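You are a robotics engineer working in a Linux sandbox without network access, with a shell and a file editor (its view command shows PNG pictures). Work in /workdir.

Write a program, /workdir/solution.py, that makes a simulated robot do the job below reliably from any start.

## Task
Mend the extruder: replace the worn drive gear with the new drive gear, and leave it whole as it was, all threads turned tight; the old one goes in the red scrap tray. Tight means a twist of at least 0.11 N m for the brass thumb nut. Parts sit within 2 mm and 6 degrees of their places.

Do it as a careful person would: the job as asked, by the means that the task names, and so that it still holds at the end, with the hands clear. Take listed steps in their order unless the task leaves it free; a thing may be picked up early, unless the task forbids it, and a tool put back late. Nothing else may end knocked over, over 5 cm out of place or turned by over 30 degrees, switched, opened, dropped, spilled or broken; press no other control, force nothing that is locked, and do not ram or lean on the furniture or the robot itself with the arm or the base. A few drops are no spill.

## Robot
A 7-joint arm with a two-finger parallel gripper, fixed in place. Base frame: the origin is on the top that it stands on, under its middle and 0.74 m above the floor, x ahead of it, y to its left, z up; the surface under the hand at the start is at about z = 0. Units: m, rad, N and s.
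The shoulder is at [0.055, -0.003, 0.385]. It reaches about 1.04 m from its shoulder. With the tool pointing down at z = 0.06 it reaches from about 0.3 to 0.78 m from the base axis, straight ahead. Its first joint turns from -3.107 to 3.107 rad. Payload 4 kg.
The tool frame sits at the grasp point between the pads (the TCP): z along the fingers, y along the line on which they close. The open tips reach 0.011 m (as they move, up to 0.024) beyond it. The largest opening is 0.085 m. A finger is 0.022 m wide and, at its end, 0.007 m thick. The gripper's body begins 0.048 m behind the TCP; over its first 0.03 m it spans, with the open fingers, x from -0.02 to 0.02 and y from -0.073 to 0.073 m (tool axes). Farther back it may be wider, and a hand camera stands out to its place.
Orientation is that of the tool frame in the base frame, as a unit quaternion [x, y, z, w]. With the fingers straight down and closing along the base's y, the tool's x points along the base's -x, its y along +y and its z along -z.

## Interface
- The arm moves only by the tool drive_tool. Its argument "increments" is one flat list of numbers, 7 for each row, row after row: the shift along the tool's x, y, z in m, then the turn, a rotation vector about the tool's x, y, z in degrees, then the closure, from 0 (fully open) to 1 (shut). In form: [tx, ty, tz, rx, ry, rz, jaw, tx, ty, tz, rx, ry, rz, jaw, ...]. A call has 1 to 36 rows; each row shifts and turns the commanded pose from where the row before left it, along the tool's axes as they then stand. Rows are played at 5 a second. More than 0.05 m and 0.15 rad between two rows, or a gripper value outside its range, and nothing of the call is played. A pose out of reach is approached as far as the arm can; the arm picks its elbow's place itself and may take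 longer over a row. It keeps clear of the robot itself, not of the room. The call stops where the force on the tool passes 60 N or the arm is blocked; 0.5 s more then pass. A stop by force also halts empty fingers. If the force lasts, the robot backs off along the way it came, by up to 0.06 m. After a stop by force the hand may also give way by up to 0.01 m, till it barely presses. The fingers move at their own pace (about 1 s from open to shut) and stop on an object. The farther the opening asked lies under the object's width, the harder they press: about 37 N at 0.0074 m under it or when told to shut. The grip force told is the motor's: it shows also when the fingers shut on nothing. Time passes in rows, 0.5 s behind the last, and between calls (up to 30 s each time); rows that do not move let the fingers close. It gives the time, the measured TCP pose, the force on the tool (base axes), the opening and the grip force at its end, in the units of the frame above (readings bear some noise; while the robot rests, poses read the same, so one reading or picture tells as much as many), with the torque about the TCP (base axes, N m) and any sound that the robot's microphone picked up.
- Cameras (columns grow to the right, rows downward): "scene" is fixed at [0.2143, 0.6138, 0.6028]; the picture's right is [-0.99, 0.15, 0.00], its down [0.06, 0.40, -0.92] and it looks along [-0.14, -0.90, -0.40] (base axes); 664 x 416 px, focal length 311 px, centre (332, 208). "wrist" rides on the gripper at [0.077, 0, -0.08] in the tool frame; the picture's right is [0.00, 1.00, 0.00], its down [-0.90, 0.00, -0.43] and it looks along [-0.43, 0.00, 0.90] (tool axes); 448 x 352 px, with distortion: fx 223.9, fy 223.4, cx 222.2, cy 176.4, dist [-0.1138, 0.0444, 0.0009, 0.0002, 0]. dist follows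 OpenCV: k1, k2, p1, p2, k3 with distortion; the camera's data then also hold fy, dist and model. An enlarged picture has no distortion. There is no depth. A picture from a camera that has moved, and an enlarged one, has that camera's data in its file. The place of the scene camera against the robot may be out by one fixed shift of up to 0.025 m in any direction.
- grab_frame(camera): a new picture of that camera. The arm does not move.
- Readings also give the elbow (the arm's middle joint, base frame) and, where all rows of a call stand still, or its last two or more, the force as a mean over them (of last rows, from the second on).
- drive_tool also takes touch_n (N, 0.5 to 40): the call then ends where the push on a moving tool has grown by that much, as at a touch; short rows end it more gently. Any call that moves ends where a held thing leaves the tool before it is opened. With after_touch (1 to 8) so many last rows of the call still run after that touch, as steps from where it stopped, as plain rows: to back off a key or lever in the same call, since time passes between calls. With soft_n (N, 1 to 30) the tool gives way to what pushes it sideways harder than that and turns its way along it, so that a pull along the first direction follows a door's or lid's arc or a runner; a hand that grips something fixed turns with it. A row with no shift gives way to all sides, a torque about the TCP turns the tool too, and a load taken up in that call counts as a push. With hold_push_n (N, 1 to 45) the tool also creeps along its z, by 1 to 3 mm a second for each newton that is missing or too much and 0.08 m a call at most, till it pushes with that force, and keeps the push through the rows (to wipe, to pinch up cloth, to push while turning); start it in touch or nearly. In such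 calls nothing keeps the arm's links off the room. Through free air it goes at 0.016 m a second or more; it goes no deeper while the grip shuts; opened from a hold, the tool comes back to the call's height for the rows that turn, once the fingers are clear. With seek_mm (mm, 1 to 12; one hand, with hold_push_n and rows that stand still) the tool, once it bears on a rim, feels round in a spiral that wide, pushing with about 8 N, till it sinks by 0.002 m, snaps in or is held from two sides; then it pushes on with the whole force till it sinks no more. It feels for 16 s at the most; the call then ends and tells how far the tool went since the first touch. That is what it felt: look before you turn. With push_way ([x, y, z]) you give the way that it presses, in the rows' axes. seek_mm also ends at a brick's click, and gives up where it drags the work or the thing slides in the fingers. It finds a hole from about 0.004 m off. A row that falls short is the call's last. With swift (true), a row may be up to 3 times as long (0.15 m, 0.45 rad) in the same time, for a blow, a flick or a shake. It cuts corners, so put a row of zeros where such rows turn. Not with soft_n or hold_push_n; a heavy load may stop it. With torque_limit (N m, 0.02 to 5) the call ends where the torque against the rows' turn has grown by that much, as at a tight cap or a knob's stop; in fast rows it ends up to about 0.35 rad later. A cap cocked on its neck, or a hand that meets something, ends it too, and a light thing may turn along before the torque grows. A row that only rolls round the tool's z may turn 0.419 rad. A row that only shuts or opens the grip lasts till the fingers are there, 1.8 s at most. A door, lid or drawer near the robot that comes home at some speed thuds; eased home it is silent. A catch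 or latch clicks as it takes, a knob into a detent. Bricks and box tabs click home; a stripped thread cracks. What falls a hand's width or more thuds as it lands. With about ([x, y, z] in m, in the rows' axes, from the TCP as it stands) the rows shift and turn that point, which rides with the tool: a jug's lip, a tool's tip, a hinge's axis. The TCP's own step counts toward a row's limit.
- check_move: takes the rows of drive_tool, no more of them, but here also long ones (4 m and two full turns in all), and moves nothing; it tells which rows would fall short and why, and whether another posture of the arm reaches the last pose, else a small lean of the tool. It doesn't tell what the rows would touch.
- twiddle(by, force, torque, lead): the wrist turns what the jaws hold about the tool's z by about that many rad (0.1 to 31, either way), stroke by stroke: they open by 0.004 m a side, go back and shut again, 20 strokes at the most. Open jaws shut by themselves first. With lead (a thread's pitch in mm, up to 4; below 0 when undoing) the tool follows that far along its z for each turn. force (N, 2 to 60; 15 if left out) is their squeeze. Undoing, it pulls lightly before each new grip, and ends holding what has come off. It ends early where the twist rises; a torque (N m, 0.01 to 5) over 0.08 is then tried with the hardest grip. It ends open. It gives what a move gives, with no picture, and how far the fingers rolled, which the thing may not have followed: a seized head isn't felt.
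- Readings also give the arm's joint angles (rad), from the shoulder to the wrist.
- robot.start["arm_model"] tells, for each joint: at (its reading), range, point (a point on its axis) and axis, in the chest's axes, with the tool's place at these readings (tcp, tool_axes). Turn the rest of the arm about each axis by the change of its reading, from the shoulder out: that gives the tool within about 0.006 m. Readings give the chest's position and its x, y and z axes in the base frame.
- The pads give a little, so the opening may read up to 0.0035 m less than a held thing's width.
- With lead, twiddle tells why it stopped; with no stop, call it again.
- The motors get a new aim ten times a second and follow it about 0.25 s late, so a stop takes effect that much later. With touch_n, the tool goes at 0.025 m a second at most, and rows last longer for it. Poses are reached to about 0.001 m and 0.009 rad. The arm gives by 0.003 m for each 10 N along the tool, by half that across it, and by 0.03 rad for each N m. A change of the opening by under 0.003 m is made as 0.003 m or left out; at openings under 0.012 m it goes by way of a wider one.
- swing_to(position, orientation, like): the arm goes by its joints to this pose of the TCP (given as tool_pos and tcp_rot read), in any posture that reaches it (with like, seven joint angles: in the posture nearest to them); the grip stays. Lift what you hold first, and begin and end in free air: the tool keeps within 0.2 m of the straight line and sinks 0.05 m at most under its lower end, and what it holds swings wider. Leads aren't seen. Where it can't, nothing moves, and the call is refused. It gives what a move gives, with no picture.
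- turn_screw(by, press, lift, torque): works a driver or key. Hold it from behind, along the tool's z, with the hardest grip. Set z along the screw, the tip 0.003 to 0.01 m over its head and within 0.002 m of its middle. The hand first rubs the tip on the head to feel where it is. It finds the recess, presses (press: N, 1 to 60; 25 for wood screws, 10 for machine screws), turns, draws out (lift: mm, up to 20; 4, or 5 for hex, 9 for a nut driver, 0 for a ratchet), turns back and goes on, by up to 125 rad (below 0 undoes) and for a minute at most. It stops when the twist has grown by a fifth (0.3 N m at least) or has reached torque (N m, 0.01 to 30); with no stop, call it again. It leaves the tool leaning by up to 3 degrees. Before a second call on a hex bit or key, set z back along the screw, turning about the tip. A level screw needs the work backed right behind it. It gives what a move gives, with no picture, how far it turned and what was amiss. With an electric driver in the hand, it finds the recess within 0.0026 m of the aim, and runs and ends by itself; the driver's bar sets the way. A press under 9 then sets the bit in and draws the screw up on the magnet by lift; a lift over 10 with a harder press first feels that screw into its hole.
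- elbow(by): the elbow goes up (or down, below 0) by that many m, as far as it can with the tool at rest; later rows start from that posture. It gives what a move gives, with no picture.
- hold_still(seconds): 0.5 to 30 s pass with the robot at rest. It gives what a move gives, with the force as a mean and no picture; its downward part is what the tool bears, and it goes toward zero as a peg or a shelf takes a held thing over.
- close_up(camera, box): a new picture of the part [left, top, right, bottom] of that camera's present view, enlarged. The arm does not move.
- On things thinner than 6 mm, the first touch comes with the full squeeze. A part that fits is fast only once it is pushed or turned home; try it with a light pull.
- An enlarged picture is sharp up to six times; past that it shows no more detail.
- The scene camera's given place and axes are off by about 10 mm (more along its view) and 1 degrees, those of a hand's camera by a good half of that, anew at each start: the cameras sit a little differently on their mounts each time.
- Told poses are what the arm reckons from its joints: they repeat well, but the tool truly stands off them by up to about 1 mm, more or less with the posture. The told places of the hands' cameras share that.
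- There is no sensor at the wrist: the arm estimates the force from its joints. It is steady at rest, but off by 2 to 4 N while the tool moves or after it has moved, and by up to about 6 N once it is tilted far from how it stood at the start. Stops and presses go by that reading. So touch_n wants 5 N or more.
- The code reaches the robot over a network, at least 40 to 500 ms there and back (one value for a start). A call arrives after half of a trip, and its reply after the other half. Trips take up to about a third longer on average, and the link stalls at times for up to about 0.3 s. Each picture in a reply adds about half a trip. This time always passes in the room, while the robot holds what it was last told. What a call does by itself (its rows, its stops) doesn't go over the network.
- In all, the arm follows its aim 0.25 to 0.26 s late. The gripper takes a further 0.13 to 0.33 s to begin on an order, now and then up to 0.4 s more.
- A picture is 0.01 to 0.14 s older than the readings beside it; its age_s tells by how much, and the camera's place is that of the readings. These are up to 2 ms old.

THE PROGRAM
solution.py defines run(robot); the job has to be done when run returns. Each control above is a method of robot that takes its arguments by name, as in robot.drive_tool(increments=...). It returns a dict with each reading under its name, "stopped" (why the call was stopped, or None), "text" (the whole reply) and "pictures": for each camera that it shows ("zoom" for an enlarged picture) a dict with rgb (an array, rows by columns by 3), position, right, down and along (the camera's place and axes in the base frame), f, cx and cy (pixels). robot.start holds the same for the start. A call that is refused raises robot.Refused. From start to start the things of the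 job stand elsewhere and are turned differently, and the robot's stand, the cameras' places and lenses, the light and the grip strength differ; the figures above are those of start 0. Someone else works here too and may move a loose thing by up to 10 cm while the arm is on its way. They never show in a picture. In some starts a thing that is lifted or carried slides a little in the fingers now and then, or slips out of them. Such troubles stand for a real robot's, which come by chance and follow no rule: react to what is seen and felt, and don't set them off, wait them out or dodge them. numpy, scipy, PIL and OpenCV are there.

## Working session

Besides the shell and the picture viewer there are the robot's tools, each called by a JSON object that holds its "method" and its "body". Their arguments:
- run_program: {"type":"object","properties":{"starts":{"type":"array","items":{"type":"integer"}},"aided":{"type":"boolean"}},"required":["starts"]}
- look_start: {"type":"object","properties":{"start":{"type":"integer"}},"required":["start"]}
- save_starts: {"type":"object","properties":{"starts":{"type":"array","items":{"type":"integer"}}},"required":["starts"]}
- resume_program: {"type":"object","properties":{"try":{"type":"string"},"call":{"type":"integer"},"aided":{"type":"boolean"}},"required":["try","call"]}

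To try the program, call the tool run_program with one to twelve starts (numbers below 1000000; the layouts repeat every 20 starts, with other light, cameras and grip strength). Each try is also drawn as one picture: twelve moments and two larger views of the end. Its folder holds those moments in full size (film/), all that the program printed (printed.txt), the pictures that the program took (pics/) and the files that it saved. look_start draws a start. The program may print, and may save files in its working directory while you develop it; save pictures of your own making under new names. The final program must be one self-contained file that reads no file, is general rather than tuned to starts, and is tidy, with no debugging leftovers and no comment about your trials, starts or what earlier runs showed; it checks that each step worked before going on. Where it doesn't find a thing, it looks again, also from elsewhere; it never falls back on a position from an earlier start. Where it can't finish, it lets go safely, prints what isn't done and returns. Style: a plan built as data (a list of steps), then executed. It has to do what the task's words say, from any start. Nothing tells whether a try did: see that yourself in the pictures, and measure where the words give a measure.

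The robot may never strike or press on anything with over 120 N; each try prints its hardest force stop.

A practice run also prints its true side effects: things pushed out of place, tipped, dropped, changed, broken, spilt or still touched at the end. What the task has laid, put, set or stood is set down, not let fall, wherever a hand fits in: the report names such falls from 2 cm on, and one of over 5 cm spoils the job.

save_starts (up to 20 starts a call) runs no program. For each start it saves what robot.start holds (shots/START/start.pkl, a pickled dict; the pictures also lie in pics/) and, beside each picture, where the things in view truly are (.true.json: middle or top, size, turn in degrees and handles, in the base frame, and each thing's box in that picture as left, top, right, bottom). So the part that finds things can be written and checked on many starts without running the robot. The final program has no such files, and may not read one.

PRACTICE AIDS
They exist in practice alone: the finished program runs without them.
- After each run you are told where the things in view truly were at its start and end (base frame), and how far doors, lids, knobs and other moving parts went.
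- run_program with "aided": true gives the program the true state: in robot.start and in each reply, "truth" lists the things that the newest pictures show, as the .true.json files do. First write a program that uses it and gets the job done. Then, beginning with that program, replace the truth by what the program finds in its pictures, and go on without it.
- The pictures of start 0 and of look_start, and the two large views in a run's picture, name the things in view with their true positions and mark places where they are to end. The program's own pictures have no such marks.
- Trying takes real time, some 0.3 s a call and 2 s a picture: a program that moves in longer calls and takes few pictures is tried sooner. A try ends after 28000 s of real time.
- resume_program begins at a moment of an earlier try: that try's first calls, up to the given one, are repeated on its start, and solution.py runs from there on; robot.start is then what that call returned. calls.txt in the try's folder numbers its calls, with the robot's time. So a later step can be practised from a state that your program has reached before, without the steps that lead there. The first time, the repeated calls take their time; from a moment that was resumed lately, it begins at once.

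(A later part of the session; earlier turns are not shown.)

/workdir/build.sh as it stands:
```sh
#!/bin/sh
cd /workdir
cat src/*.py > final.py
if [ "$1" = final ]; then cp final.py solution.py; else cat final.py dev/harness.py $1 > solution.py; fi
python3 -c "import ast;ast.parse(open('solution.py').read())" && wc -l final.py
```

{"method": "resume_program", "body": {"try": "029_start217", "call": 65}}

```text
start 217: the program ran to its end; ended at 156 s after 0 calls; force stops 0; side effects: ext nut0 is still touched; picture: runs/030_start217/film.png
truly, at the start (base frame, m): new drive gear middle [0.443, -0.453, 0.007], turned 64.0 degrees; extruder heat sink middle [0.282, -0.43, 0.069], turned 90.0 degrees; extruder fan middle [0.282, -0.43, 0.079], turned 90.0 degrees; brass thumb nut middle [0.297, -0.446, 0.089], turned 90.0 degrees; brass thumb nut middle [0.266, -0.415, 0.089], turned 90.0 degrees; red scrap tray top [0.392, -0.57, 0.004], turned 90.0 degrees; red scrap tray middle [0.392, -0.57, 0.01], turned 90.0 degrees; leaflet middle [0.0, -0.367, 0.133], turned 110.0 degrees; nozzle case middle [0.377, -0.725, 0.025], turned 90.0 degrees; nozzle wire case middle [0.442, -0.75, 0.031], turned 90.0 degrees
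truly, at the end (base frame, m): new drive gear middle [0.443, -0.453, 0.007], turned 64.0 degrees; extruder heat sink middle [0.282, -0.43, 0.069], turned 90.0 degrees; extruder fan middle [0.282, -0.43, 0.079], turned 90.0 degrees; brass thumb nut middle [0.391, -0.412, 0.01], turned -73.0 degrees; worn drive gear middle [0.282, -0.43, 0.055], turned 90.0 degrees; red scrap tray top [0.392, -0.57, 0.004], turned 90.0 degrees; red scrap tray middle [0.392, -0.57, 0.01], turned 90.0 degrees; nozzle case middle [0.377, -0.725, 0.025], turned 90.0 degrees; nozzle wire case middle [0.442, -0.75, 0.031], turned 90.0 degrees; leaflet middle [0.0, -0.367, 0.133], turned 110.0 degrees; bed spray bottle middle [0.417, -0.835, 0.05], turned 90.0 degrees
156.2 [0.3897, -0.4133, 0.0429] 0.0 33.0 stopped in row 4: the held thing left the tool; the commanded pose is now the measured one False
```

{"method": "resume_program", "body": {"try": "029_start217", "call": 66}}

```text
start 217: the program ran to its end; ended at 157 s after 0 calls; force stops 0; side effects: ext nut0 is still touched; picture: runs/031_start217/film.png
truly, at the start (base frame, m): new drive gear middle [0.443, -0.453, 0.007], turned 64.0 degrees; extruder heat sink middle [0.282, -0.43, 0.069], turned 90.0 degrees; extruder fan middle [0.282, -0.43, 0.079], turned 90.0 degrees; brass thumb nut middle [0.297, -0.446, 0.089], turned 90.0 degrees; brass thumb nut middle [0.266, -0.415, 0.089], turned 90.0 degrees; red scrap tray top [0.392, -0.57, 0.004], turned 90.0 degrees; red scrap tray middle [0.392, -0.57, 0.01], turned 90.0 degrees; leaflet middle [0.0, -0.367, 0.133], turned 110.0 degrees; nozzle case middle [0.377, -0.725, 0.025], turned 90.0 degrees; nozzle wire case middle [0.442,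 -0.75, 0.031], turned 90.0 degrees
truly, at the end (base frame, m): new drive gear middle [0.443, -0.453, 0.007], turned 64.0 degrees; extruder heat sink middle [0.282, -0.43, 0.069], turned 90.0 degrees; extruder fan middle [0.282, -0.43, 0.079], turned 90.0 degrees; brass thumb nut middle [0.39, -0.412, 0.019], turned -113.0 degrees; worn drive gear middle [0.282, -0.43, 0.055], turned 90.0 degrees; red scrap tray middle [0.392, -0.57, 0.01], turned 90.0 degrees; nozzle case middle [0.377, -0.725, 0.025], turned 90.0 degrees; nozzle wire case middle [0.442, -0.75, 0.031], turned 90.0 degrees; leaflet middle [0.0, -0.367, 0.133], turned 110.0 degrees; bed spray bottle middle [0.417, -0.835, 0.05], turned 90.0 degrees
157.1 [0.389, -0.4119, 0.0403] 0.0176 42.6 None False
```

{"method": "resume_program", "body": {"try": "029_start217", "call": 67}}

```text
start 217: the program ran to its end; ended at 159 s after 0 calls; force stops 0; side effects: ext nut0 is still touched; picture: runs/032_start217/film.png
truly, at the start (base frame, m): new drive gear middle [0.443, -0.453, 0.007], turned 64.0 degrees; extruder heat sink middle [0.282, -0.43, 0.069], turned 90.0 degrees; extruder fan middle [0.282, -0.43, 0.079], turned 90.0 degrees; brass thumb nut middle [0.297, -0.446, 0.089], turned 90.0 degrees; brass thumb nut middle [0.266, -0.415, 0.089], turned 90.0 degrees; red scrap tray top [0.392, -0.57, 0.004], turned 90.0 degrees; red scrap tray middle [0.392, -0.57, 0.01], turned 90.0 degrees; leaflet middle [0.0, -0.367, 0.133], turned 110.0 degrees; nozzle case middle [0.377, -0.725, 0.025], turned 90.0 degrees; nozzle wire case middle [0.442, -0.75, 0.031], turned 90.0 degrees
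truly, at the end (base frame, m): new drive gear middle [0.443, -0.453, 0.007], turned 64.0 degrees; extruder heat sink middle [0.282, -0.43, 0.069], turned 90.0 degrees; extruder fan middle [0.282, -0.43, 0.079], turned 90.0 degrees; brass thumb nut middle [0.39, -0.412, 0.116], turned -113.0 degrees; brass thumb nut middle [0.266, -0.415, 0.089], turned 90.0 degrees; red scrap tray top [0.392, -0.57, 0.004], turned 90.0 degrees; red scrap tray middle [0.392, -0.57, 0.01], turned 90.0 degrees; nozzle case middle [0.377, -0.725, 0.025], turned 90.0 degrees; nozzle wire case middle [0.442, -0.75, 0.031], turned 90.0 degrees; leaflet middle [0.0, -0.367, 0.133], turned 110.0 degrees; bed spray bottle middle [0.417, -0.835, 0.05], turned 90.0 degrees
158.8 [0.3894, -0.4113, 0.1372] 0.0176 42.9 None False
```

```bash
cd /workdir && ./build.sh final && md5sum solution.py
```

```text
1369 final.py
cfbc5b6453e5fb8214a4d58122a8d77c  solution.py
```

```bash
cd /workdir && md5sum solution.py && cat src/d_arm.py
```

```text
cfbc5b6453e5fb8214a4d58122a8d77c  solution.py
# ---------------------------------------------------------------- moving

WIDEST = 85 * MM
SHOULDER = np.array([0.055, 0.0, 0.0])
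NO_MOVE = np.zeros(3)


def pointing_down(yaw, lean=0.0):
    """The tool's axes with the fingers down and the camera on the side yaw; a lean raises the camera."""
    return about_z(yaw) @ np.diag([1.0, -1.0, -1.0]) @ rotation([0.0, lean, 0.0])


def azimuth(point):
    return float(np.arctan2(point[1] - SHOULDER[1], point[0] - SHOULDER[0]))


class Arm:
    """Moves in the base frame, keeps track of the commanded pose and watches what is held."""

    def __init__(self, robot):
        self.robot = robot
        self.opening = WIDEST
        self.held_width = None
        self.read(robot.start)
        self.aim, self.aim_axes = self.position, self.axes
        self.mount = np.zeros(6)
        camera = View(robot.start["pictures"]["wrist"], self.mount)
        self.lens = camera.picture
        self.camera_at, self.camera_axes = self.axes.T @ (camera.eye - self.position), self.axes.T @ camera.axes

    def read(self, reply):
        self.position = np.array(reply["tool_pos"])
        self.axes = Rotation.from_quat(reply["tcp_rot"]).as_matrix()
        self.width = reply["gripper_width"]
        self.joints = reply["joint angles"]
        self.stopped = reply["stopped"]
        self.fell_short = "out of reach" in reply["text"]

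    def play(self, steps, **options):
        """Plays steps of (shift, turn, opening) and tells whether all of them ran."""
        for first in range(0, len(steps), 36):
            start, rows = self.aim, []
            for shift, turn, self.opening in steps[first:first + 36]:
                rows += [*self.aim_axes.T @ shift, *np.degrees(self.aim_axes.T @ turn), 1 - self.opening / WIDEST]
                self.aim, self.aim_axes = self.aim + shift, rotation(turn) @ self.aim_axes
            self.read(self.robot.drive_tool(increments=[float(value) for value in rows], **options))
            if self.stopped and "row's line" in self.stopped:
                way = (self.aim - start) / np.linalg.norm(self.aim - start)
                self.aim = start + way * (way @ (self.position - start))
            elif self.stopped or self.fell_short or "hold_push_n" in options:
                self.aim, self.aim_axes = self.position, self.axes
            self.check_hold()
            if self.stopped:
                return False
        return True

    def check_hold(self):
        if not self.held_width:
            return
        if self.stopped and "row's line" not in self.stopped:
            stopped = self.stopped
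            self.read(self.robot.drive_tool(increments=[0, 0, 0, 0, 0, 0, 1] * 4))
            self.stopped = stopped
        if self.width < self.held_width - 6 * MM:
            self.held_width = None
            raise Slipped

    def move(self, position, axes=None, opening=None, step=0.04, rest=0, **options):
        """Goes straight to a pose, in rows no longer than step and none so short as to be lost."""
        opening = self.opening if opening is None else opening
        shift = position - self.aim
        turn = NO_MOVE if axes is None else Rotation.from_matrix(axes @ self.aim_axes.T).as_rotvec()
        length, angle = np.linalg.norm(shift), np.linalg.norm(turn)
        count = max(int(np.ceil(max(length / step, angle / 0.14))), 1)
        shifts, turns = min(count, int(length / (0.15 * MM))), min(count, int(angle / 0.003))
        steps = [(shift / shifts if k < shifts else NO_MOVE, turn / turns if k < turns else NO_MOVE, opening)
                 for k in range(count + rest)]
        return self.play(steps, **options)

    def go(self, position, axes=None, **options):
        """A move through free air, which has to arrive."""
        if not self.move(position, axes, **options):
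            raise Unfinished(f"the arm was stopped ({self.stopped})")

    def can_reach(self, poses):
        """Whether the tool could go through these pairs of position and axes, one after the other."""
        rows = []
        for (start, axes), (goal, goal_axes) in zip([(self.aim, self.aim_axes)] + poses, poses):
            turn = Rotation.from_matrix(axes.T @ goal_axes).as_rotvec()
            rows += [*axes.T @ (goal - start), *np.degrees(turn), 1 - self.opening / WIDEST]
        return "would fall short" not in self.robot.check_move(increments=[float(value) for value in rows])["text"]

    def lower(self, z, step=2 * MM):
        """Sinks to the height z, or until something is touched; tells whether it was."""
        return not self.move(at_height(self.aim, z), step=step, touch_n=6)

    def rest(self, rows=2):
        self.play([(NO_MOVE, NO_MOVE, self.opening)] * rows)

    def set_opening(self, opening):
        self.held_width = None
        self.play([(NO_MOVE, NO_MOVE, opening)] * 2)

    def grip(self, width):
        """Shuts the fingers and tells whether they hold something of that width."""
        self.set_opening(0.0)
        self.held_width = self.width if abs(self.width - width) < 2.5 * MM else None
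        return self.held_width is not None

    def holds_twist(self, torque, pitch):
        """Turns what stands between the fingers on its thread; tells whether it stood that torque."""
        self.read(self.robot.twiddle(by=0.7, force=30, torque=torque, lead=pitch / MM))
        self.aim, self.aim_axes, self.opening = self.position, self.axes, self.width
        return "torque asked for" in (self.stopped or "")

    def go_round(self, position, axes, **options):
        """Goes to a pose, turning the way round that the wrist allows."""
        side = azimuth(position)
        turn = wrap(heading(axes) - side) - self.joints[6] + side - azimuth(self.aim)
        if abs(turn) > 2.0:
            self.go(self.aim, about_z(turn / 2) @ self.aim_axes)
        self.go(position, axes, **options)

    def settle(self, position, axes, joints):
        """Sets the tool afresh on a pose that it has all but reached, in the posture nearest to these joint angles."""
        try:
            self.read(self.robot.swing_to(position=position.tolist(), like=[float(angle) for angle in joints],
                                          orientation=Rotation.from_matrix(axes).as_quat().tolist()))
        except self.robot.Refused:
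            return
        self.aim, self.aim_axes = (self.position, self.axes) if self.stopped else (position, axes)
        self.check_hold()

    def take_posture(self, position, yaw):
        """Goes to a pose with the fingers wide open if they are empty, then sets the elbow straight up."""
        axes, side = pointing_down(yaw), azimuth(position)
        self.go_round(position, axes, opening=0.0 if self.held_width else WIDEST)
        self.settle(position, axes, [side, 0.5, 0.0, 1.6, 0.0, 1.0, wrap(yaw - side)])

    def frame(self):
        return View(self.robot.grab_frame(camera="wrist")["pictures"]["wrist"], self.mount)

    def close_up(self, point, size):
        """An enlarged picture of a patch that wide around the point, or None if that is out of view."""
        axes = self.axes @ self.camera_axes
        view = View({**self.lens, "position": self.position + self.axes @ self.camera_at,
                     "right": axes[:, 0], "down": axes[:, 1], "along": axes[:, 2]}, self.mount)
        full = np.array(view.rgb.shape[1::-1], float)
        middle = view.pixels(point)
        if np.any(middle < 0.03 * full) or np.any(middle > 0.97 * full):
            return None
        half = full / 2 * np.clip(size * view.scale(point) / full[1], 1 / 6, 1)
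        middle = np.clip(middle, half, full - half)
        reply = self.robot.close_up(camera="wrist", box=[int(edge) for edge in (*middle - half, *middle + half)])
        return View(reply["pictures"]["zoom"], self.mount)
```

```bash
cd /workdir && cat src/e_job.py
```

```text
# ---------------------------------------------------------------- the job
# The extruder's frame has its origin on the bench under the motor shaft; -y is the open side,
# where the tray stands. The hand keeps to that side. Yaws of the hand are given in this frame.

STUD = 15.5 * MM
STUD_TOP = 96 * MM
COVER_TOP = 84 * MM
SHAFT_TOP = 60 * MM
MOTOR_TOP = 48 * MM
TRAY_FLOOR = 4 * MM
ROOM_BEHIND = 0.075
PITCH = 0.7 * MM
TIGHT = 0.15  # N m, with a margin over what is asked
GOOD_MATCH = 0.62

CLEAR_Z = 0.33
SEARCH_Z = 0.42
SEARCH_SIDE = 1.1  # farther round, the raised arm comes too near the post on its own stand
LOOKOUTS = [(0.0, 0.0), (0.0, 0.9), (0.0, -0.9), (0.5, 0.0), (1.0, 0.0), (0.25, 0.0), (-0.5, 0.0), (-1.0, 0.0)]
TRAVEL_Z = 0.14
WORK_YAW = np.pi
YAW_RANGE = np.radians([90, 335])
GRIP_LEANS = np.radians([0, -14, 14, -26, 26])
TIPPING_LEANS = np.radians([-28, 62])
STROKE_START, STROKE_ROWS, STROKE_ROW = np.radians(160), 6, np.radians(24)
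STROKE_TURNS = STROKE_ROWS * STROKE_ROW / (2 * np.pi)
PAD_CORNER = np.array([11 * MM, 0.0, 24 * MM])
VIEWPOINTS = [(0.0, -0.09, 0.22, 215), (0.04, -0.10, 0.24, 270), (-0.08, -0.10, 0.24, 180),
              (0.02, -0.16, 0.26, 150), (-0.05, -0.06, 0.32, 300), (-0.10, -0.12, 0.28, 320)]


@dataclass(eq=False)
class Part:
    name: str
    shape: Shape
    seat: tuple  # of its underside, in the extruder's frame
    entry_z: float  # the top of the stud or shaft that it goes on
    brass: bool = False
    place: str = "seat"  # or "hand", "bench", "tray", "astray"
    has_fallen: bool = False
    stance: Shape = None  # how it was last seen to lie
    pose: Pose = None  # where it was last seen to lie
    lost_yaw: float = 0.0  # how it was turned when it went astray
    sightings: list = field(default_factory=list)  # since it went astray
    hold: Pose = None  # in the tool's frame
    hold_seen: np.ndarray = None  # where the camera takes that place to be
    tight_z: float = None  # a nut's top as it was found

    def __post_init__(self):
        self.stance = self.shape

    @property
    def stances(self):
        return [self.shape] + (FALLEN[self.shape] if self.has_fallen else [])

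    @property
    def foot(self):
        return self.pose.position - self.stance.height * UP

    @property
    def lean(self):
        """The lean of the hand at which it holds the part level."""
        return float(np.arcsin(self.hold.axes[0, 2])) if self.place == "hand" else 0.0


class Job:
    def __init__(self, robot):
        self.arm = Arm(robot)
        self.origin, self.yaw, self.tray = None, 0.0, None
        self.maps = {}
        self.parts = {part.name: part for part in (
            Part("front nut", NUT, (-STUD, -STUD, COVER_TOP), STUD_TOP, brass=True),
            Part("rear nut", NUT, (STUD, STUD, COVER_TOP), STUD_TOP, brass=True),
            Part("fan", FAN, (0, 0, 74 * MM), STUD_TOP),
            Part("heat sink", SINK, (0, 0, 64 * MM), STUD_TOP),
            Part("worn gear", GEAR, (0, 0, MOTOR_TOP), SHAFT_TOP),
            Part("new gear", GEAR, (0, 0, MOTOR_TOP), SHAFT_TOP, brass=True, place="bench"))}

    def at(self, x, y, z):
        return self.origin + about_z(self.yaw) @ np.array([x, y, z])

    def local(self, points):
        return (points - self.origin) @ about_z(self.yaw)

    def tool(self, yaw, lean=0.0):
        return pointing_down(self.yaw + yaw, lean)

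    def seated(self, part):
        return Pose(self.at(*part.seat) + part.shape.height * UP, about_z(self.yaw))

    def others(self, part):
        """The shape and the top of each other part whose place is known."""
        return [(other.stance, (self.seated(other) if other.place == "seat" else other.pose).position)
                for other in self.parts.values() if other is not part and (other.place == "seat" or other.pose)]

    # -- getting about

    def rise(self, z=TRAVEL_Z):
        if self.arm.aim[2] < z - MM:
            self.arm.go(at_height(self.arm.aim, z), step=0.02)

    def travel(self, point, axes, z=TRAVEL_Z, opening=None):
        """Goes over the point, and there makes good any drift between the arm and its aim."""
        arm, goal = self.arm, at_height(point, z)
        self.rise(z)
        arm.go_round(goal, axes, opening=opening, rest=1)
        if np.linalg.norm(arm.position - goal) > 1.5 * MM:
            arm.settle(goal, axes, arm.joints)

    def stand_back(self, viewpoint=VIEWPOINTS[0]):
        """Goes to a viewpoint in a fresh posture and maps the bench from there."""
        *position, yaw = viewpoint
        self.rise()
        self.arm.take_posture(self.at(*position), self.yaw + np.radians(yaw))
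        self.maps[viewpoint] = Bench(self.arm.frame(), self.origin, before=self.maps.get(viewpoint))
        return self.maps[viewpoint]

    def bench(self):
        return Bench(self.arm.frame(), self.origin)

    def look_for(self, shape, guess, reach, spread=np.pi, slack=MM):
        """The shape's pose within reach of the guess and slack of its height, or None."""
        view = self.arm.close_up(guess.position, 1.35 * shape.width + 2 * reach)
        if view is None:
            return None
        pose = view.search(shape, guess, reach, spread)
        slack += 0.035 * (view.eye[2] - guess.position[2])
        return pose if pose.score > GOOD_MATCH and abs(pose.position[2] - guess.position[2]) < slack else None

    # -- finding the extruder

    def find_extruder(self):
        """Looks down from where the arm starts, then with the hand turned, then from farther to each side."""
        arm = self.arm
        self.rise(CLEAR_Z)
        first = azimuth(arm.aim)
        for aside, turn in LOOKOUTS:
            side = float(np.clip(first + aside, -SEARCH_SIDE, SEARCH_SIDE))
            lookout = SHOULDER + np.array([0.42 * np.cos(side), 0.42 * np.sin(side), SEARCH_Z])
            arm.go(at_height(lookout, arm.aim[2]))
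            arm.take_posture(lookout, side + turn)
            for spot in Bench(arm.frame(), arm.position, 0.5).teal_things()[:10]:
                pose = self.look_for_cover(at_height(spot, COVER_TOP))
                if pose and self.confirm_extruder(pose):
                    return
                if pose:
                    arm.take_posture(lookout, side + turn)
        raise Unfinished("the extruder was not found")

    def look_for_cover(self, point):
        """The fan with its nuts within a few centimetres of the point, or None."""
        view = self.arm.close_up(point, 0.13)
        if view is None:
            return None
        hub = view.search(HUB, Pose(point, np.eye(3)), 0.04)
        pose = view.search(COVER, Pose(hub.at_level(COVER_TOP), np.eye(3)), 2 * MM)
        if pose.score < GOOD_MATCH or abs(pose.position[2] - COVER_TOP) > 0.025:
            return None
        return Pose(pose.at_level(COVER_TOP), pose.axes)

    def confirm_extruder(self, pose):
        """Looks again from above, which a printed picture fails, and finds the open side by the tray."""
        side = azimuth(pose.position)
        for turn, back in ((0.0, 0.0), (0.7, 0.0), (-0.7, 0.0), (0.0, 0.08)):
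            point = at_height(pose.position - back * about_z(side)[:, 0], 0.36)
            self.arm.go(point, pointing_down(side + turn), rest=1)
            again = self.look_for_cover(pose.position)
            if again is None or apart(again.position, pose.position) > 0.025:
                return False
            self.tray = Bench(self.arm.frame(), again.position).tray()
            if self.tray:
                self.origin, self.yaw = at_height(again.position, 0.0), heading(again.axes)
                if (self.tray.position - self.origin) @ again.axes @ [1, 1, 0] > 0:
                    self.yaw += np.pi
                return True
        raise Unfinished("the scrap tray was not found")

    def calibrate(self):
        """Finds the extruder's exact place and the camera's true mount from views all round the fan."""
        arm, sightings, misfit = self.arm, [], np.inf
        arm.take_posture(self.at(0, -0.03, 0.36), self.yaw + np.radians(215))
        for x, y, z, yaw in ((0, -0.03, 0.26, 215), (0, -0.02, 0.24, 180), (0, 0, 0.14, 180), (0.04, 0, 0.14, 180),
                             (-0.01, -0.04, 0.14, 180), (0, 0, 0.14, 230), (0, 0, 0.14, 290)):
            arm.go(self.at(x, y, z), self.tool(np.radians(yaw)), rest=2)
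            guess = Pose(self.at(0, 0, COVER_TOP), about_z(self.yaw))
            pose = self.look_for(COVER, guess, 0.015, 0.05, slack=0.025)
            if pose:
                sightings.append(pose)
                fit = adjust(sightings, arm.mount, self.origin, self.yaw, COVER_TOP)
                arm.mount, self.origin, self.yaw, misfit = fit
        if len(sightings) < 5 or misfit > 0.5 * MM:
            raise Unfinished("the extruder could not be measured")

    # -- finding the loose things

    def is_part(self, part, pose):
        """Whether what was seen at the pose has the part's colour and is not something else of its size."""
        if part.shape.round and is_brass(pose) != part.brass:
            return False
        tops = [top for shape, top in self.others(part) if abs(shape.width - part.shape.width) < 0.01]
        tops += [] if part.shape.round else [self.at(0, 0, MOTOR_TOP)]
        return all(apart(pose.at_level(top[2]), top) > 4 * MM or abs(pose.position[2] - top[2]) > 0.02 for top in tops)

    def look_at(self, part, foot, reach, stances):
        """Looks whether the part lies within reach of the foot in one of these stances, and notes how."""
        astray = part.place == "astray"
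        axes = part.pose.axes if part.pose else about_z(part.lost_yaw)
        fits = [(self.look_for(stance, Pose(foot + stance.height * UP, axes), reach, slack=0.015 if astray else MM),
                 stance) for stance in stances]
        fits = [(pose, stance) for pose, stance in fits if pose and self.is_part(part, pose)]
        if not fits:
            return False
        pose, part.stance = max(fits, key=lambda fit: fit[0].score * fit[1].weight)
        top = foot[2] + part.stance.height
        if astray:
            part.sightings.append(pose)
            top = pose.position[2] if len(part.sightings) == 1 and foot[2] > 0.03 else top
            top = max(crossing_height(part.sightings, top), part.stance.height)
        turn = 0.0 if part.stance.round else wrap(heading(pose.axes) - heading(axes), part.stance.period)
        part.pose = Pose(pose.at_level(top), about_z(turn) @ axes, pose.score, pose.view)
        return True

    def look_again(self, part, reach):
        return self.look_at(part, part.foot, reach, [part.stance])

    def suspects(self, part, bench):
        """Where the part might be: at its last place, where the map has changed, or where something like it lies."""
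        shape = part.shape

        def foot(point, floor):
            return at_height(bench.view.along_sight(point, floor + shape.height / 2), floor)

        feet = [part.foot] if part.pose else []
        for point, _ in bench.changes(shape)[:5]:
            feet.append(foot(point, 0.0))
            if part.place == "astray":
                feet += [foot(point, z) for z in (COVER_TOP, SHAFT_TOP) if apart(foot(point, z), self.origin) < 0.03]
        blobs = (bench.yellow_things(shape) if part.brass and part.has_fallen else []) + bench.things(shape)
        things = [(foot(point, 0.0), plain) for point, plain in blobs]
        if part.pose:
            things.sort(key=lambda thing: 3 * max(apart(thing[0], part.foot) - 0.11, 0) - thing[1])
        things = [point for point, _ in things
                  if all(apart(point, top) > other.radius for other, top in self.others(part))]
        return [point for point in feet + things if self.local(point)[1] < ROOM_BEHIND + 0.035][:16]

    def find(self, part, first=0):
        """Finds a loose part, beginning with that viewpoint, and gives the map of what lies around it."""
        for viewpoint in VIEWPOINTS[first:] + VIEWPOINTS[:first]:
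            bench = self.stand_back(viewpoint)
            for foot in self.suspects(part, bench):
                part.sightings.clear()
                if self.look_at(part, foot, 0.009 + part.shape.width / 5, part.stances):
                    bench.mark(part.pose.position, part.stance.radius + 6 * MM, bare=True)
                    for shape, top in self.others(part):
                        if top[2] < MOTOR_TOP:
                            bench.mark(top, shape.width / 2, bare=False)
                    return bench
        raise Unfinished(f"the {part.name} was not found")

    def find_tray(self):
        for viewpoint in VIEWPOINTS:
            self.tray = self.stand_back(viewpoint).tray()
            if self.tray:
                return
        raise Unfinished("the scrap tray was not found")

    def on_seat(self, part, slack):
        """The part's pose if it is seen on its stud or shaft, no more than slack over its seat."""
        seat = self.seated(part)
        pose = self.look_for(part.shape, Pose(seat.position + slack / 3 * UP, seat.axes), 4 * MM,
                             np.pi if part.shape.round else 0.05, slack)
        if pose is None:
            return None
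        eye, sight = pose.view.eye, pose.position - pose.view.eye
        on_axis = eye + sight * (sight[:2] @ (seat.position - eye)[:2]) / (sight[:2] @ sight[:2])
        if apart(on_axis, seat.position) > 1.5 * MM or not -2 * MM < on_axis[2] - seat.position[2] < slack:
            return None
        return Pose(on_axis, pose.axes, pose.score, pose.view)

    # -- room for the hand

    def hand_room(self, bench, points, axes, shape):
        """The least gap between the open hand, with its fingertips at each point, and what stands around it."""
        half = (shape.width + shape.gap) / 2 + 4 * MM
        wrist = points - 0.335 * axes[:, 2] - SHOULDER
        reach = np.hypot(wrist[:, 0], wrist[:, 1])
        roll = np.abs(wrap(heading(axes) - np.arctan2(wrist[:, 1], wrist[:, 0])))
        gaps = [np.full(len(points), 0.02), 2 * (reach - 0.255), 2 * (0.7 - reach), 0.2 * (2.6 - roll)]
        bulges = [((0, 0, -back), 0.045) for back in (0.13, 0.2, 0.28)]
        for side in (-1, 1):
            gaps.append(bench.room(points + side * half * axes[:, 1]) - 0.012)
            gaps.append(bench.room(points + side * (half + 0.02) * axes[:, 1]) + 0.004)
            bulges += [((0, side * (half + 0.025), -0.075), 0.022), ((0.077, side * 0.025, -0.105), 0.028)]
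        for offset, radius in bulges:
            x, y, z = self.local(points + axes @ offset).T
            bottom = z - 0.02 - radius * abs(axes[2, 0])
            gaps.append(np.maximum(np.hypot(x, y) - radius - 0.028, bottom - STUD_TOP))
            gaps.append(ROOM_BEHIND + 0.25 * z - radius - y)
        return np.min(gaps, axis=0)

    def in_reach(self, point, yaw, leans):
        """Whether the arm can bring the fingertips down to the point, and lean the hand there in these ways."""
        poses = [(point - PAD_CORNER[2] * axes[:, 2], axes) for axes in (self.tool(yaw, lean) for lean in leans)]
< truncated lines 304-463 >
...spot of the bench that is seen to be free."""
        for _ in range(4):
            point, yaw = spot or self.free_spot(part, self.stand_back())
            self.travel(point - 0.03 * self.tool(yaw)[:, 0], self.tool(yaw))  # so that the part does not hide it
            if self.bench().room(point) > part.shape.radius:
                return self.set_down(part, point, yaw)
            spot = None
        raise Unfinished(f"there is no room for the {part.name}")

    # -- parts that have slipped out of the fingers

    def is_seated(self, part):
        """Looks from two sides whether the part is on its stud or shaft."""
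        for yaw in (WORK_YAW, WORK_YAW + 1.2):
            self.travel(self.at(*part.seat), self.tool(yaw), opening=0.06)
            if self.on_seat(part, 6 * MM if part.shape is NUT else 2 * MM):
                return True
        return False

    def tip_over(self, shape, spot, yaw, before, after):
        """Gives the part at the spot a quarter turn, which takes its middle from one height to the other."""
        arm, wide = self.arm, shape.width + shape.gap + 2 * MM
        first, last = (self.tool(yaw, lean) for lean in TIPPING_LEANS)
        corner = spot + max(14.5 * MM - after, 3 * MM) * self.tool(yaw)[:, 0]
        low = corner - first @ PAD_CORNER + 1.5 * MM * UP
        arm.go(low + 0.024 * UP, first, opening=wide)
        arm.lower(low[2], 3 * MM)
        if arm.grip(shape.width):
            middle = first.T @ (at_height(spot, before) - arm.aim)
            arm.go(at_height(spot, 0.04) - first @ middle)
            arm.go(at_height(spot, 0.04) - last @ middle, last, rest=1)
            arm.lower(after - 4 * MM - (last @ middle)[2])
        arm.set_opening(wide)
        arm.go(arm.aim + 0.035 * UP, step=0.02)
        arm.go(at_height(spot, TRAVEL_Z), self.tool(yaw))

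    def turn_over(self, part, tips):
        """Sets the held part down where there is room and tips it over, from its edge once or from its face twice."""
        spot, yaw = self.tipping_spot(part, self.stand_back())
        by_its_ends = part.stance.length and abs(part.hold.axes[1, 0]) > 0.7
        self.set_down(part, spot, yaw + np.pi / 2 if by_its_ends else yaw)
        self.travel(spot, self.tool(yaw))
        part.has_fallen = True
        flat, on_edge = part.shape.height / 2, part.shape.width / 2
        for before, after in [(flat, on_edge), (on_edge, flat)][-tips:]:
            self.tip_over(part.stance, spot, yaw, before, after)

    def stand_up(self, part):
        """Turns a part on the bench over until it is seen upright."""
        for _ in range(5):
            self.find(part)
            if not part.stance.tips:
                return
            self.pick_up(part)
            self.turn_over(part, part.stance.tips)
        raise Unfinished(f"the {part.name} could not be stood up")

    def in_tray(self, point):
        return np.all(np.abs((point - self.tray.position) @ self.tray.axes)[:2] < TRAY_SIZE[:2] / 2)

    def pick_up_scrap(self, part):
        """Picks up scrap that has fallen, unless it lies in the tray where the fingers cannot get at it."""
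        try:
            self.pick_up(part)
        except Unfinished:
            if part.pose is None or not self.in_tray(part.foot):
                raise
            part.place = "tray"
        return part.place == "hand"

    def recover(self, part):
        """Sees to it that a part gone astray is on its seat or, unless it is scrap, upright on a free spot."""
        part.pose, part.stance = None, part.shape
        if self.is_seated(part):
            part.place = "seat"
            return
        part.has_fallen = True
        if part.name != "worn gear":
            self.pick_up(part)
            self.park(part)
            self.stand_up(part)

    # -- the nuts

    def over_nut(self, nut):
        """Puts the open fingers round the nut, ready for a stroke."""
        seat = self.at(*nut.seat)
        self.travel(seat, self.tool(STROKE_START), opening=NUT.width + NUT.gap)
        self.arm.go(seat + (NUT.grip_z + 0.016) * UP)
        if not self.reach_down(seat + NUT.grip_z * UP):
            raise Unfinished(f"the fingers do not fit round the {nut.name}")

    def rolls(self, way, opening, rows=STROKE_ROWS):
        return [(NO_MOVE, way * STROKE_ROW * UP, opening)] * rows

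    def strokes(self, nut, count, way, press=0.0):
        """Turns the nut stroke by stroke, off (way 1) or on (way -1); begins and ends open."""
        wide = NUT.width + NUT.gap
        push = [(-press * UP, NO_MOVE, 0.0)] if press else []
        ease = [(press * UP, NO_MOVE, wide)] if press else []
        turn = [(NO_MOVE, NO_MOVE, 0.0)] + push + self.rolls(way, 0.0) + [(NO_MOVE, NO_MOVE, wide)] + ease
        back = self.rolls(-way, wide)
        stroke = turn + back if way > 0 else back + turn
        for done in range(0, count, 2):
            rows = stroke * min(2, count - done)
            if not self.arm.play(rows):
                self.arm.set_opening(wide)
                self.over_nut(nut)
                if not self.arm.play(rows):
                    raise Unfinished(f"the {nut.name} could not be turned ({self.arm.stopped})")

    def nut_top(self, nut):
        self.arm.rest()
        pose = self.on_seat(nut, 0.013)
        if pose is None:
            raise Slipped
        return pose.position[2]

    def comes_off(self, nut):
        """Grips the nut and pulls lightly; keeps hold of it if it follows."""
        arm, start = self.arm, self.arm.aim
        top = at_height(self.at(*nut.seat), self.nut_top(nut))
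        before = at_height(start, max(top[2] - NUT.height + NUT.grip_z, start[2]))
        arm.go(before)
        if not self.take(nut, Pose(top, about_z(self.yaw))):
            raise Unfinished(f"the {nut.name} could not be gripped")
        arm.go(before + 4 * MM * UP, rest=2)
        if arm.position[2] - before[2] > 2.6 * MM:
            return True
        arm.go(before)
        self.let_go(nut)
        arm.go(start)
        return False

    def unscrew(self, nut):
        self.over_nut(nut)
        if nut.tight_z is None:
            nut.tight_z = self.nut_top(nut)
            self.strokes(nut, 16, 1)
        for _ in range(8):
            if self.comes_off(nut):
                return
            self.strokes(nut, 2, 1)
        raise Unfinished(f"the {nut.name} does not come off")

    def run_down(self, nut):
        """Turns the nut on until it is as low as it was found and the fingers slide on it."""
        last_strokes = False
        for _ in range(10):
            turns = (self.nut_top(nut) - nut.tight_z) / PITCH
            if last_strokes and turns < 1:
                return
            last_strokes = turns < 2.5
            count = np.ceil((max(turns, 0) + 0.6) / STROKE_TURNS) if last_strokes else 5
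            self.strokes(nut, int(count), -1, 1.5 * MM if turns > 5 else 0.0)
        raise Unfinished(f"the {nut.name} does not run down its thread")

    # -- taking parts off and putting them on

    def let_go(self, part):
        part.place = "seat"
        self.arm.set_opening(part.shape.width + part.shape.gap)

    def lift_off(self, part):
        """Takes the part off its studs or shaft."""
        arm, shape = self.arm, part.shape
        if shape is NUT:
            self.unscrew(part)
        else:
            seat = self.at(*part.seat)
            self.travel(seat, self.tool(WORK_YAW), opening=shape.width + shape.gap)
            arm.go(seat + (shape.grip_z + 0.016) * UP, step=0.02, rest=1)
            if not self.reach_down(seat + shape.grip_z * UP) or not self.take(part, self.seated(part)):
                raise Unfinished(f"the {part.name} could not be gripped")
        start = arm.aim
        if not arm.move(at_height(start, part.entry_z + shape.height + part.hold.position[2] + 4 * MM), step=5 * MM):
            arm.lower(start[2])
            self.let_go(part)
            raise Unfinished(f"the {part.name} is stuck")
        self.rise()

    def fitting_axes(self, part):
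        """The tool's axes at which the held part has the turn of its seat, or else half a turn more."""
        if part.shape.round:
            return self.tool(WORK_YAW)
        yaw = heading(self.arm.axes) - heading(self.held_pose(part).axes)
        return self.tool(np.radians(225) + wrap(yaw - np.radians(225), np.pi))

    def insert(self, part):
        """Lowers the held part onto its studs or shaft; tells whether it went down."""
        arm, shape, axes = self.arm, part.shape, self.fitting_axes(part)
        seat = self.seated(part).position
        entry = at_height(seat, part.entry_z + shape.height)
        slack = 8 * MM if shape is NUT else 4 * MM
        for attempt in range(3):
            self.travel(seat - axes @ part.hold.position, axes)
            arm.go(entry + 8 * MM * UP - axes @ part.hold.position, step=0.02, rest=2)
            self.check_grip(part)
            home_z = (seat - axes @ part.hold.position)[2]
            arm.go(entry + 3 * MM * UP - axes @ part.hold.position, rest=1)
            arm.lower(home_z - 4 * MM)
            if arm.position[2] - home_z > slack:
                arm.play([(NO_MOVE, NO_MOVE, 0.0)] * 4, hold_push_n=8, seek_mm=2 + attempt)
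            if arm.position[2] - home_z > slack:
                arm.lower(home_z - 4 * MM)
            if arm.position[2] - home_z < slack:
                return True
            arm.go(at_height(arm.aim, entry[2] + 8 * MM + part.hold.position[2]), step=5 * MM)
        return False

    # -- the steps of the plan

    def take_off(self, part):
        if part.place == "seat":
            spot = self.free_spot(part, self.stand_back())
            self.lift_off(part)
            self.park(part, spot)

    def scrap(self, part):
        if part.place == "seat":
            self.find_tray()
            self.lift_off(part)
        elif not self.pick_up_scrap(part):
            return
        for _ in range(6):
            self.travel(self.tray.position, self.tool(WORK_YAW))
            tray = self.bench().tray()
            if tray and apart(tray.position, self.arm.position) < 0.012:
                break
            self.tray = tray
            if tray is None:
                self.find_tray()
        else:
            raise Unfinished("the scrap tray could not be reached")
        self.set_down(part, at_height(tray.position, TRAY_FLOOR), WORK_YAW)
        part.place = "tray"
        if not self.look_at(part, part.foot, 0.012, part.stances):
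            raise Slipped

    def put_on(self, part):
        if part.place == "seat":
            return
        for _ in range(4):
            self.pick_up(part)
            if abs(part.lean) < 0.1 and abs(part.hold.position[0]) < part.shape.width / 6 and self.insert(part):
                self.let_go(part)
                if not self.is_seated(part):
                    raise Slipped
                return
            self.park(part)
        raise Unfinished(f"the {part.name} does not go on")

    def screw_on(self, nut):
        """A nut that drops past the start of the thread is the wrong way up, though its faces look alike."""
        for _ in range(3):
            self.put_on(nut)
            self.over_nut(nut)
            if self.nut_top(nut) > nut.tight_z + 2 * MM:
                return self.run_down(nut)
            self.lift_off(nut)
            self.turn_over(nut, 2)
            self.stand_up(nut)
        raise Unfinished(f"the {nut.name} does not take the thread")

    def tighten(self, nut):
        """Turns the nut on until the wrist feels it stand the twist that counts as tight."""
        arm, wide = self.arm, NUT.width + NUT.gap
        self.over_nut(nut)
        start = arm.aim
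        for _ in range(6):
            arm.play(self.rolls(1, wide, 4))
            if arm.holds_twist(TIGHT, PITCH):
                return
            arm.go(start, self.tool(STROKE_START), opening=wide)
            self.strokes(nut, 2, -1)
        raise Unfinished(f"the {nut.name} does not come tight")

    def inspect(self):
        self.travel(self.origin, self.tool(WORK_YAW), opening=WIDEST)
        for name in ("fan", "front nut", "rear nut"):
            if not self.on_seat(self.parts[name], 1.5 * MM):
                raise Unfinished(f"the {name} is not in its place")

    def carry_out(self, step, name):
        """Does one step of the plan, taking it up again whenever its part goes astray."""
        if name is None:
            return step(self)
        part = self.parts[name]
        for _ in range(6):
            try:
                if part.place == "astray":
                    self.recover(part)
                return step(self, part)
            except Slipped:
                part.lost_yaw = heading(self.held_pose(part).axes) if part.place == "hand" else self.yaw
                part.place = "astray"
        raise Unfinished(f"the {name} keeps going astray")

    def withdraw(self):
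        """Sets down what is held and takes the hand clear."""
        for part in self.parts.values():
            if part.place == "hand" and self.arm.held_width:
                try:
                    self.park(part)
                except Unfinished:
                    self.travel(self.at(0, -0.1, 0), self.tool(WORK_YAW))
                    self.arm.lower(0.02, 5 * MM)
                    self.arm.set_opening(part.shape.width + part.shape.gap)
        if self.origin is not None:
            self.rise()
            self.arm.go_round(self.at(0, -0.08, 0.25), self.tool(WORK_YAW))


PLAN = [
    ("find the extruder", Job.find_extruder, None),
    ("measure the extruder", Job.calibrate, None),
    ("find the new gear", Job.find, "new gear"),
    ("take off the front nut", Job.take_off, "front nut"),
    ("take off the rear nut", Job.take_off, "rear nut"),
    ("take off the fan", Job.take_off, "fan"),
    ("take off the heat sink", Job.take_off, "heat sink"),
    ("put the worn gear in the scrap tray", Job.scrap, "worn gear"),
    ("put on the new gear", Job.put_on, "new gear"),
    ("put on the heat sink", Job.put_on, "heat sink"),
    ("put on the fan", Job.put_on, "fan"),
    ("screw on the rear nut", Job.screw_on, "rear nut"),
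    ("screw on the front nut", Job.screw_on, "front nut"),
    ("tighten the rear nut", Job.tighten, "rear nut"),
    ("tighten the front nut", Job.tighten, "front nut"),
    ("inspect the extruder", Job.inspect, None),
]


def run(robot):
    job = Job(robot)
    for number, (_, step, name) in enumerate(PLAN):
        try:
            job.carry_out(step, name)
        except (Unfinished, robot.Refused) as trouble:
            print(f"Stopped: {trouble}. Not done: {'; '.join(title for title, _, _ in PLAN[number:])}.")
            break
    else:
        print("The extruder is mended.")
    try:
        job.withdraw()
    except (Unfinished, Slipped, robot.Refused) as trouble:
        print(f"The hand could not be taken clear: {trouble}.")
```

```bash
cd /workdir && sed -n 300,466p src/e_job.py
```

```text
    def in_reach(self, point, yaw, leans):
        """Whether the arm can bring the fingertips down to the point, and lean the hand there in these ways."""
        poses = [(point - PAD_CORNER[2] * axes[:, 2], axes) for axes in (self.tool(yaw, lean) for lean in leans)]
        return self.arm.can_reach([(at_height(poses[0][0], TRAVEL_Z), poses[0][1])] + poses)

    def best_spot(self, part, bench, yaws, leans):
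        """Where, and at which yaw, the part has room on the bench, and the hand at each of these leans."""
        points = bench.grid[::3, ::3].reshape(-1, 3)
        fit = np.minimum(bench.room(points) - part.shape.radius - 0.006 * (len(leans) - 1), 0.018)
        for other, top in self.others(part):
            if top[2] < MOTOR_TOP:
                gap = np.linalg.norm((points - top)[:, :2], axis=1) - part.shape.radius - other.radius
                fit = np.minimum(fit, gap - 0.01)
        local = self.local(points)
        cost = (0.05 * np.linalg.norm(local - [0, -0.06, 0], axis=1) + 0.1 * np.maximum(local[:, 1], 0)
                + 0.5 * np.maximum(0.28 - np.linalg.norm(points - SHOULDER, axis=1), 0))
        room = np.array([[self.hand_room(bench, points, self.tool(yaw, lean), part.stance) for lean in leans]
                         for yaw in yaws])
        room = np.minimum(room.min(1), fit)
        merit = room - cost - 0.0013 * np.abs(yaws - WORK_YAW)[:, None]
        for _ in range(30):
            k, best = np.unravel_index(merit.argmax(), merit.shape)
            if room[k, best] < -0.01:
                break
            if self.in_reach(points[best], yaws[k], leans):
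                return points[best], yaws[k]
            merit[np.ix_(np.abs(yaws - yaws[k]) < 0.2, np.linalg.norm(points - points[best], axis=1) < 0.025)] = -np.inf
        raise Unfinished(f"there is no room for the {part.name}")

    def free_spot(self, part, bench):
        return self.best_spot(part, bench, np.radians([180, 225, 270]), [part.lean])

    def tipping_spot(self, part, bench):
        return self.best_spot(part, bench, np.radians(np.arange(90, 231, 10)), TIPPING_LEANS)

    def best_grasp(self, part, bench, tried):
        """The yaw and lean of the hand that have most room around the part, unlike those tried in vain; or None."""
        shape, own = part.stance, heading(part.pose.axes) - self.yaw
        if shape.round:
            costs = {yaw: 0.0 for yaw in np.arange(*YAW_RANGE, np.radians(10))}
        else:
            costs = {(own + turn) % (2 * np.pi): cost
                     for turn, cost in zip(np.radians([180, 270, 0, 90]), (0.0, 0.005, 0.018, 0.02))}

        rooms = {(yaw, lean): self.hand_room(bench, part.foot[None], self.tool(yaw, lean), shape)[0]
                 for yaw in costs if YAW_RANGE[0] <= yaw <= YAW_RANGE[1] for lean in GRIP_LEANS}

        def merit(grasp):
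            yaw, lean = grasp
            return (rooms[grasp] - costs[yaw] - 0.004 * abs(yaw - np.radians(215))
                    - (0.02 + 0.02 * abs(lean) if lean else 0.0)
                    - 0.015 * sum(abs(np.sin(yaw - earlier)) < 0.4 for earlier in tried))

        for yaw, lean in sorted(rooms, key=merit, reverse=True)[:40]:
            if rooms[yaw, lean] > -0.03 and self.in_reach(part.foot, yaw, [lean]):
                return yaw, lean
        return None

    # -- picking up and setting down

    def note_hold(self, part, pose, seen):
        arm = self.arm
        part.hold = Pose((pose.position - arm.position) @ arm.axes, arm.axes.T @ pose.axes)
        part.hold_seen = (seen - arm.position) @ arm.axes

    def held_pose(self, part):
        arm = self.arm
        return Pose(arm.position + arm.axes @ part.hold.position, arm.axes @ part.hold.axes)

    def take(self, part, pose):
        """Shuts the fingers on a part that is known to be at the pose; tells whether they hold it."""
        arm, shape = self.arm, part.stance
        if not arm.grip(shape.span(heading(arm.axes) - heading(pose.axes))):
            arm.set_opening(shape.width + shape.gap)
            return False
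        part.place = "hand"
        seen = self.look_for(shape, pose, 3 * MM, np.pi if shape.round else 0.1, slack=2 * MM)
        if seen:
            turn = 0.0 if shape.round else wrap(heading(seen.axes) - heading(pose.axes), shape.period)
            pose = Pose(seen.at_level(pose.position[2]), about_z(turn) @ pose.axes)
        self.note_hold(part, pose, (seen or pose).position)
        return True

    def reach_down(self, point, aside=0.8 * MM):
        """Lowers the open fingers to the point, or beside what they land on; tells whether they got down."""
        arm, above = self.arm, self.arm.aim[2]
        for steps in (0, 1, -1, 2, -2):
            arm.go(at_height(point + steps * aside * arm.aim_axes[:, 0], above))
            arm.lower(point[2], 3 * MM)
            if arm.position[2] < point[2] + 2 * MM:
                return True
            arm.go(at_height(arm.aim, above))
        return False

    def reach_for(self, part, yaw, lean):
        """Lowers the open fingers round a loose part, looking afresh at each stage; tells whether they got there."""
        arm, shape, axes = self.arm, part.stance, self.tool(yaw, lean)
        span = shape.span(self.yaw + yaw - heading(part.pose.axes))
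        opening = span + shape.gap + 4 * MM
        tip = np.array([-15 * MM * np.sin(lean), 0.0, PAD_CORNER[2]])
        offset = (shape.grip_z - tip[2] + (PAD_CORNER[0] - abs(tip[0])) * abs(np.sin(lean))) * UP - axes @ tip
        self.travel(part.foot + offset, axes, max(TRAVEL_Z, part.foot[2] + 0.07), opening + 6 * MM)
        if not self.look_again(part, 0.012):
            return False
        unsure = part.place == "astray" or shape.tips  # a part that leans or lies may match badly from close by
        if not arm.move(part.foot + offset + 0.025 * UP, opening=opening, rest=1, touch_n=8):
            return False
        if not self.look_again(part, 5 * MM) and not unsure:
            return False
        goal = part.foot + offset
        if not self.reach_down(goal, 4 * MM):
            arm.set_opening(span + 4 * MM)
            if not self.reach_down(goal, 4 * MM):
                return False
        offset += at_height(arm.aim - goal, 0.0)
        arm.rest()
        if not self.look_again(part, 3 * MM) and not unsure:
            return False
        if apart(part.foot + offset, arm.position) > 0.4 * MM:
            arm.move(arm.aim + 0.7 * at_height(part.foot + offset - arm.position, 0.0))
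        return True

    def pick_up(self, part):
        """Finds a loose part and takes it."""
        tried = []
        for attempt in range(6):
            bench = self.find(part, attempt // 2)
            grasp = self.best_grasp(part, bench, [yaw for foot, yaw in tried if apart(foot, part.foot) < 0.02])
            if grasp is None:
                continue
            if self.reach_for(part, *grasp) and self.take(part, part.pose):
                return
            tried.append((part.foot, grasp[0]))
        raise Unfinished(f"the {part.name} could not be picked up")

    def check_grip(self, part):
        """Looks at the held part and notes where it has slid to in the fingers."""
        arm, shape = self.arm, part.shape
        pose = self.look_for(shape, self.held_pose(part), 6 * MM, np.pi if shape.round else 0.03, slack=4 * MM)
        if pose is None:
            return
        slide = (pose.position - arm.position) @ arm.axes - part.hold_seen
        sight = (part.hold_seen - arm.camera_at) / np.linalg.norm(part.hold_seen - arm.camera_at)
        if abs(slide @ sight) < MM:  # less than the camera can tell
            slide -= (slide @ sight) * sight
        part.hold.position, part.hold_seen = part.hold.position + slide, part.hold_seen + slide

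    def set_down(self, part, point, yaw):
        """Lowers the held part until it stands on the point, and lets go."""
        arm, shape, axes = self.arm, part.stance, self.tool(yaw, part.lean)
        top = point + shape.height * UP
        touch = top - axes @ part.hold.position
        self.travel(touch, axes)
        arm.go(touch + 0.014 * UP, axes, step=0.025)
        if not arm.lower(touch[2] - 0.012):
            raise Unfinished(f"the {part.name} did not come to stand")
        part.pose = Pose(top, about_z(heading(self.held_pose(part).axes)))
        part.place = "bench"
        arm.set_opening(shape.width + shape.gap)
        self.rise()

    def park(self, part, spot=None):
        """Sets the held part on a spot of the bench that is seen to be free."""
        for _ in range(4):
            point, yaw = spot or self.free_spot(part, self.stand_back())
            self.travel(point - 0.03 * self.tool(yaw)[:, 0], self.tool(yaw))  # so that the part does not hide it
```

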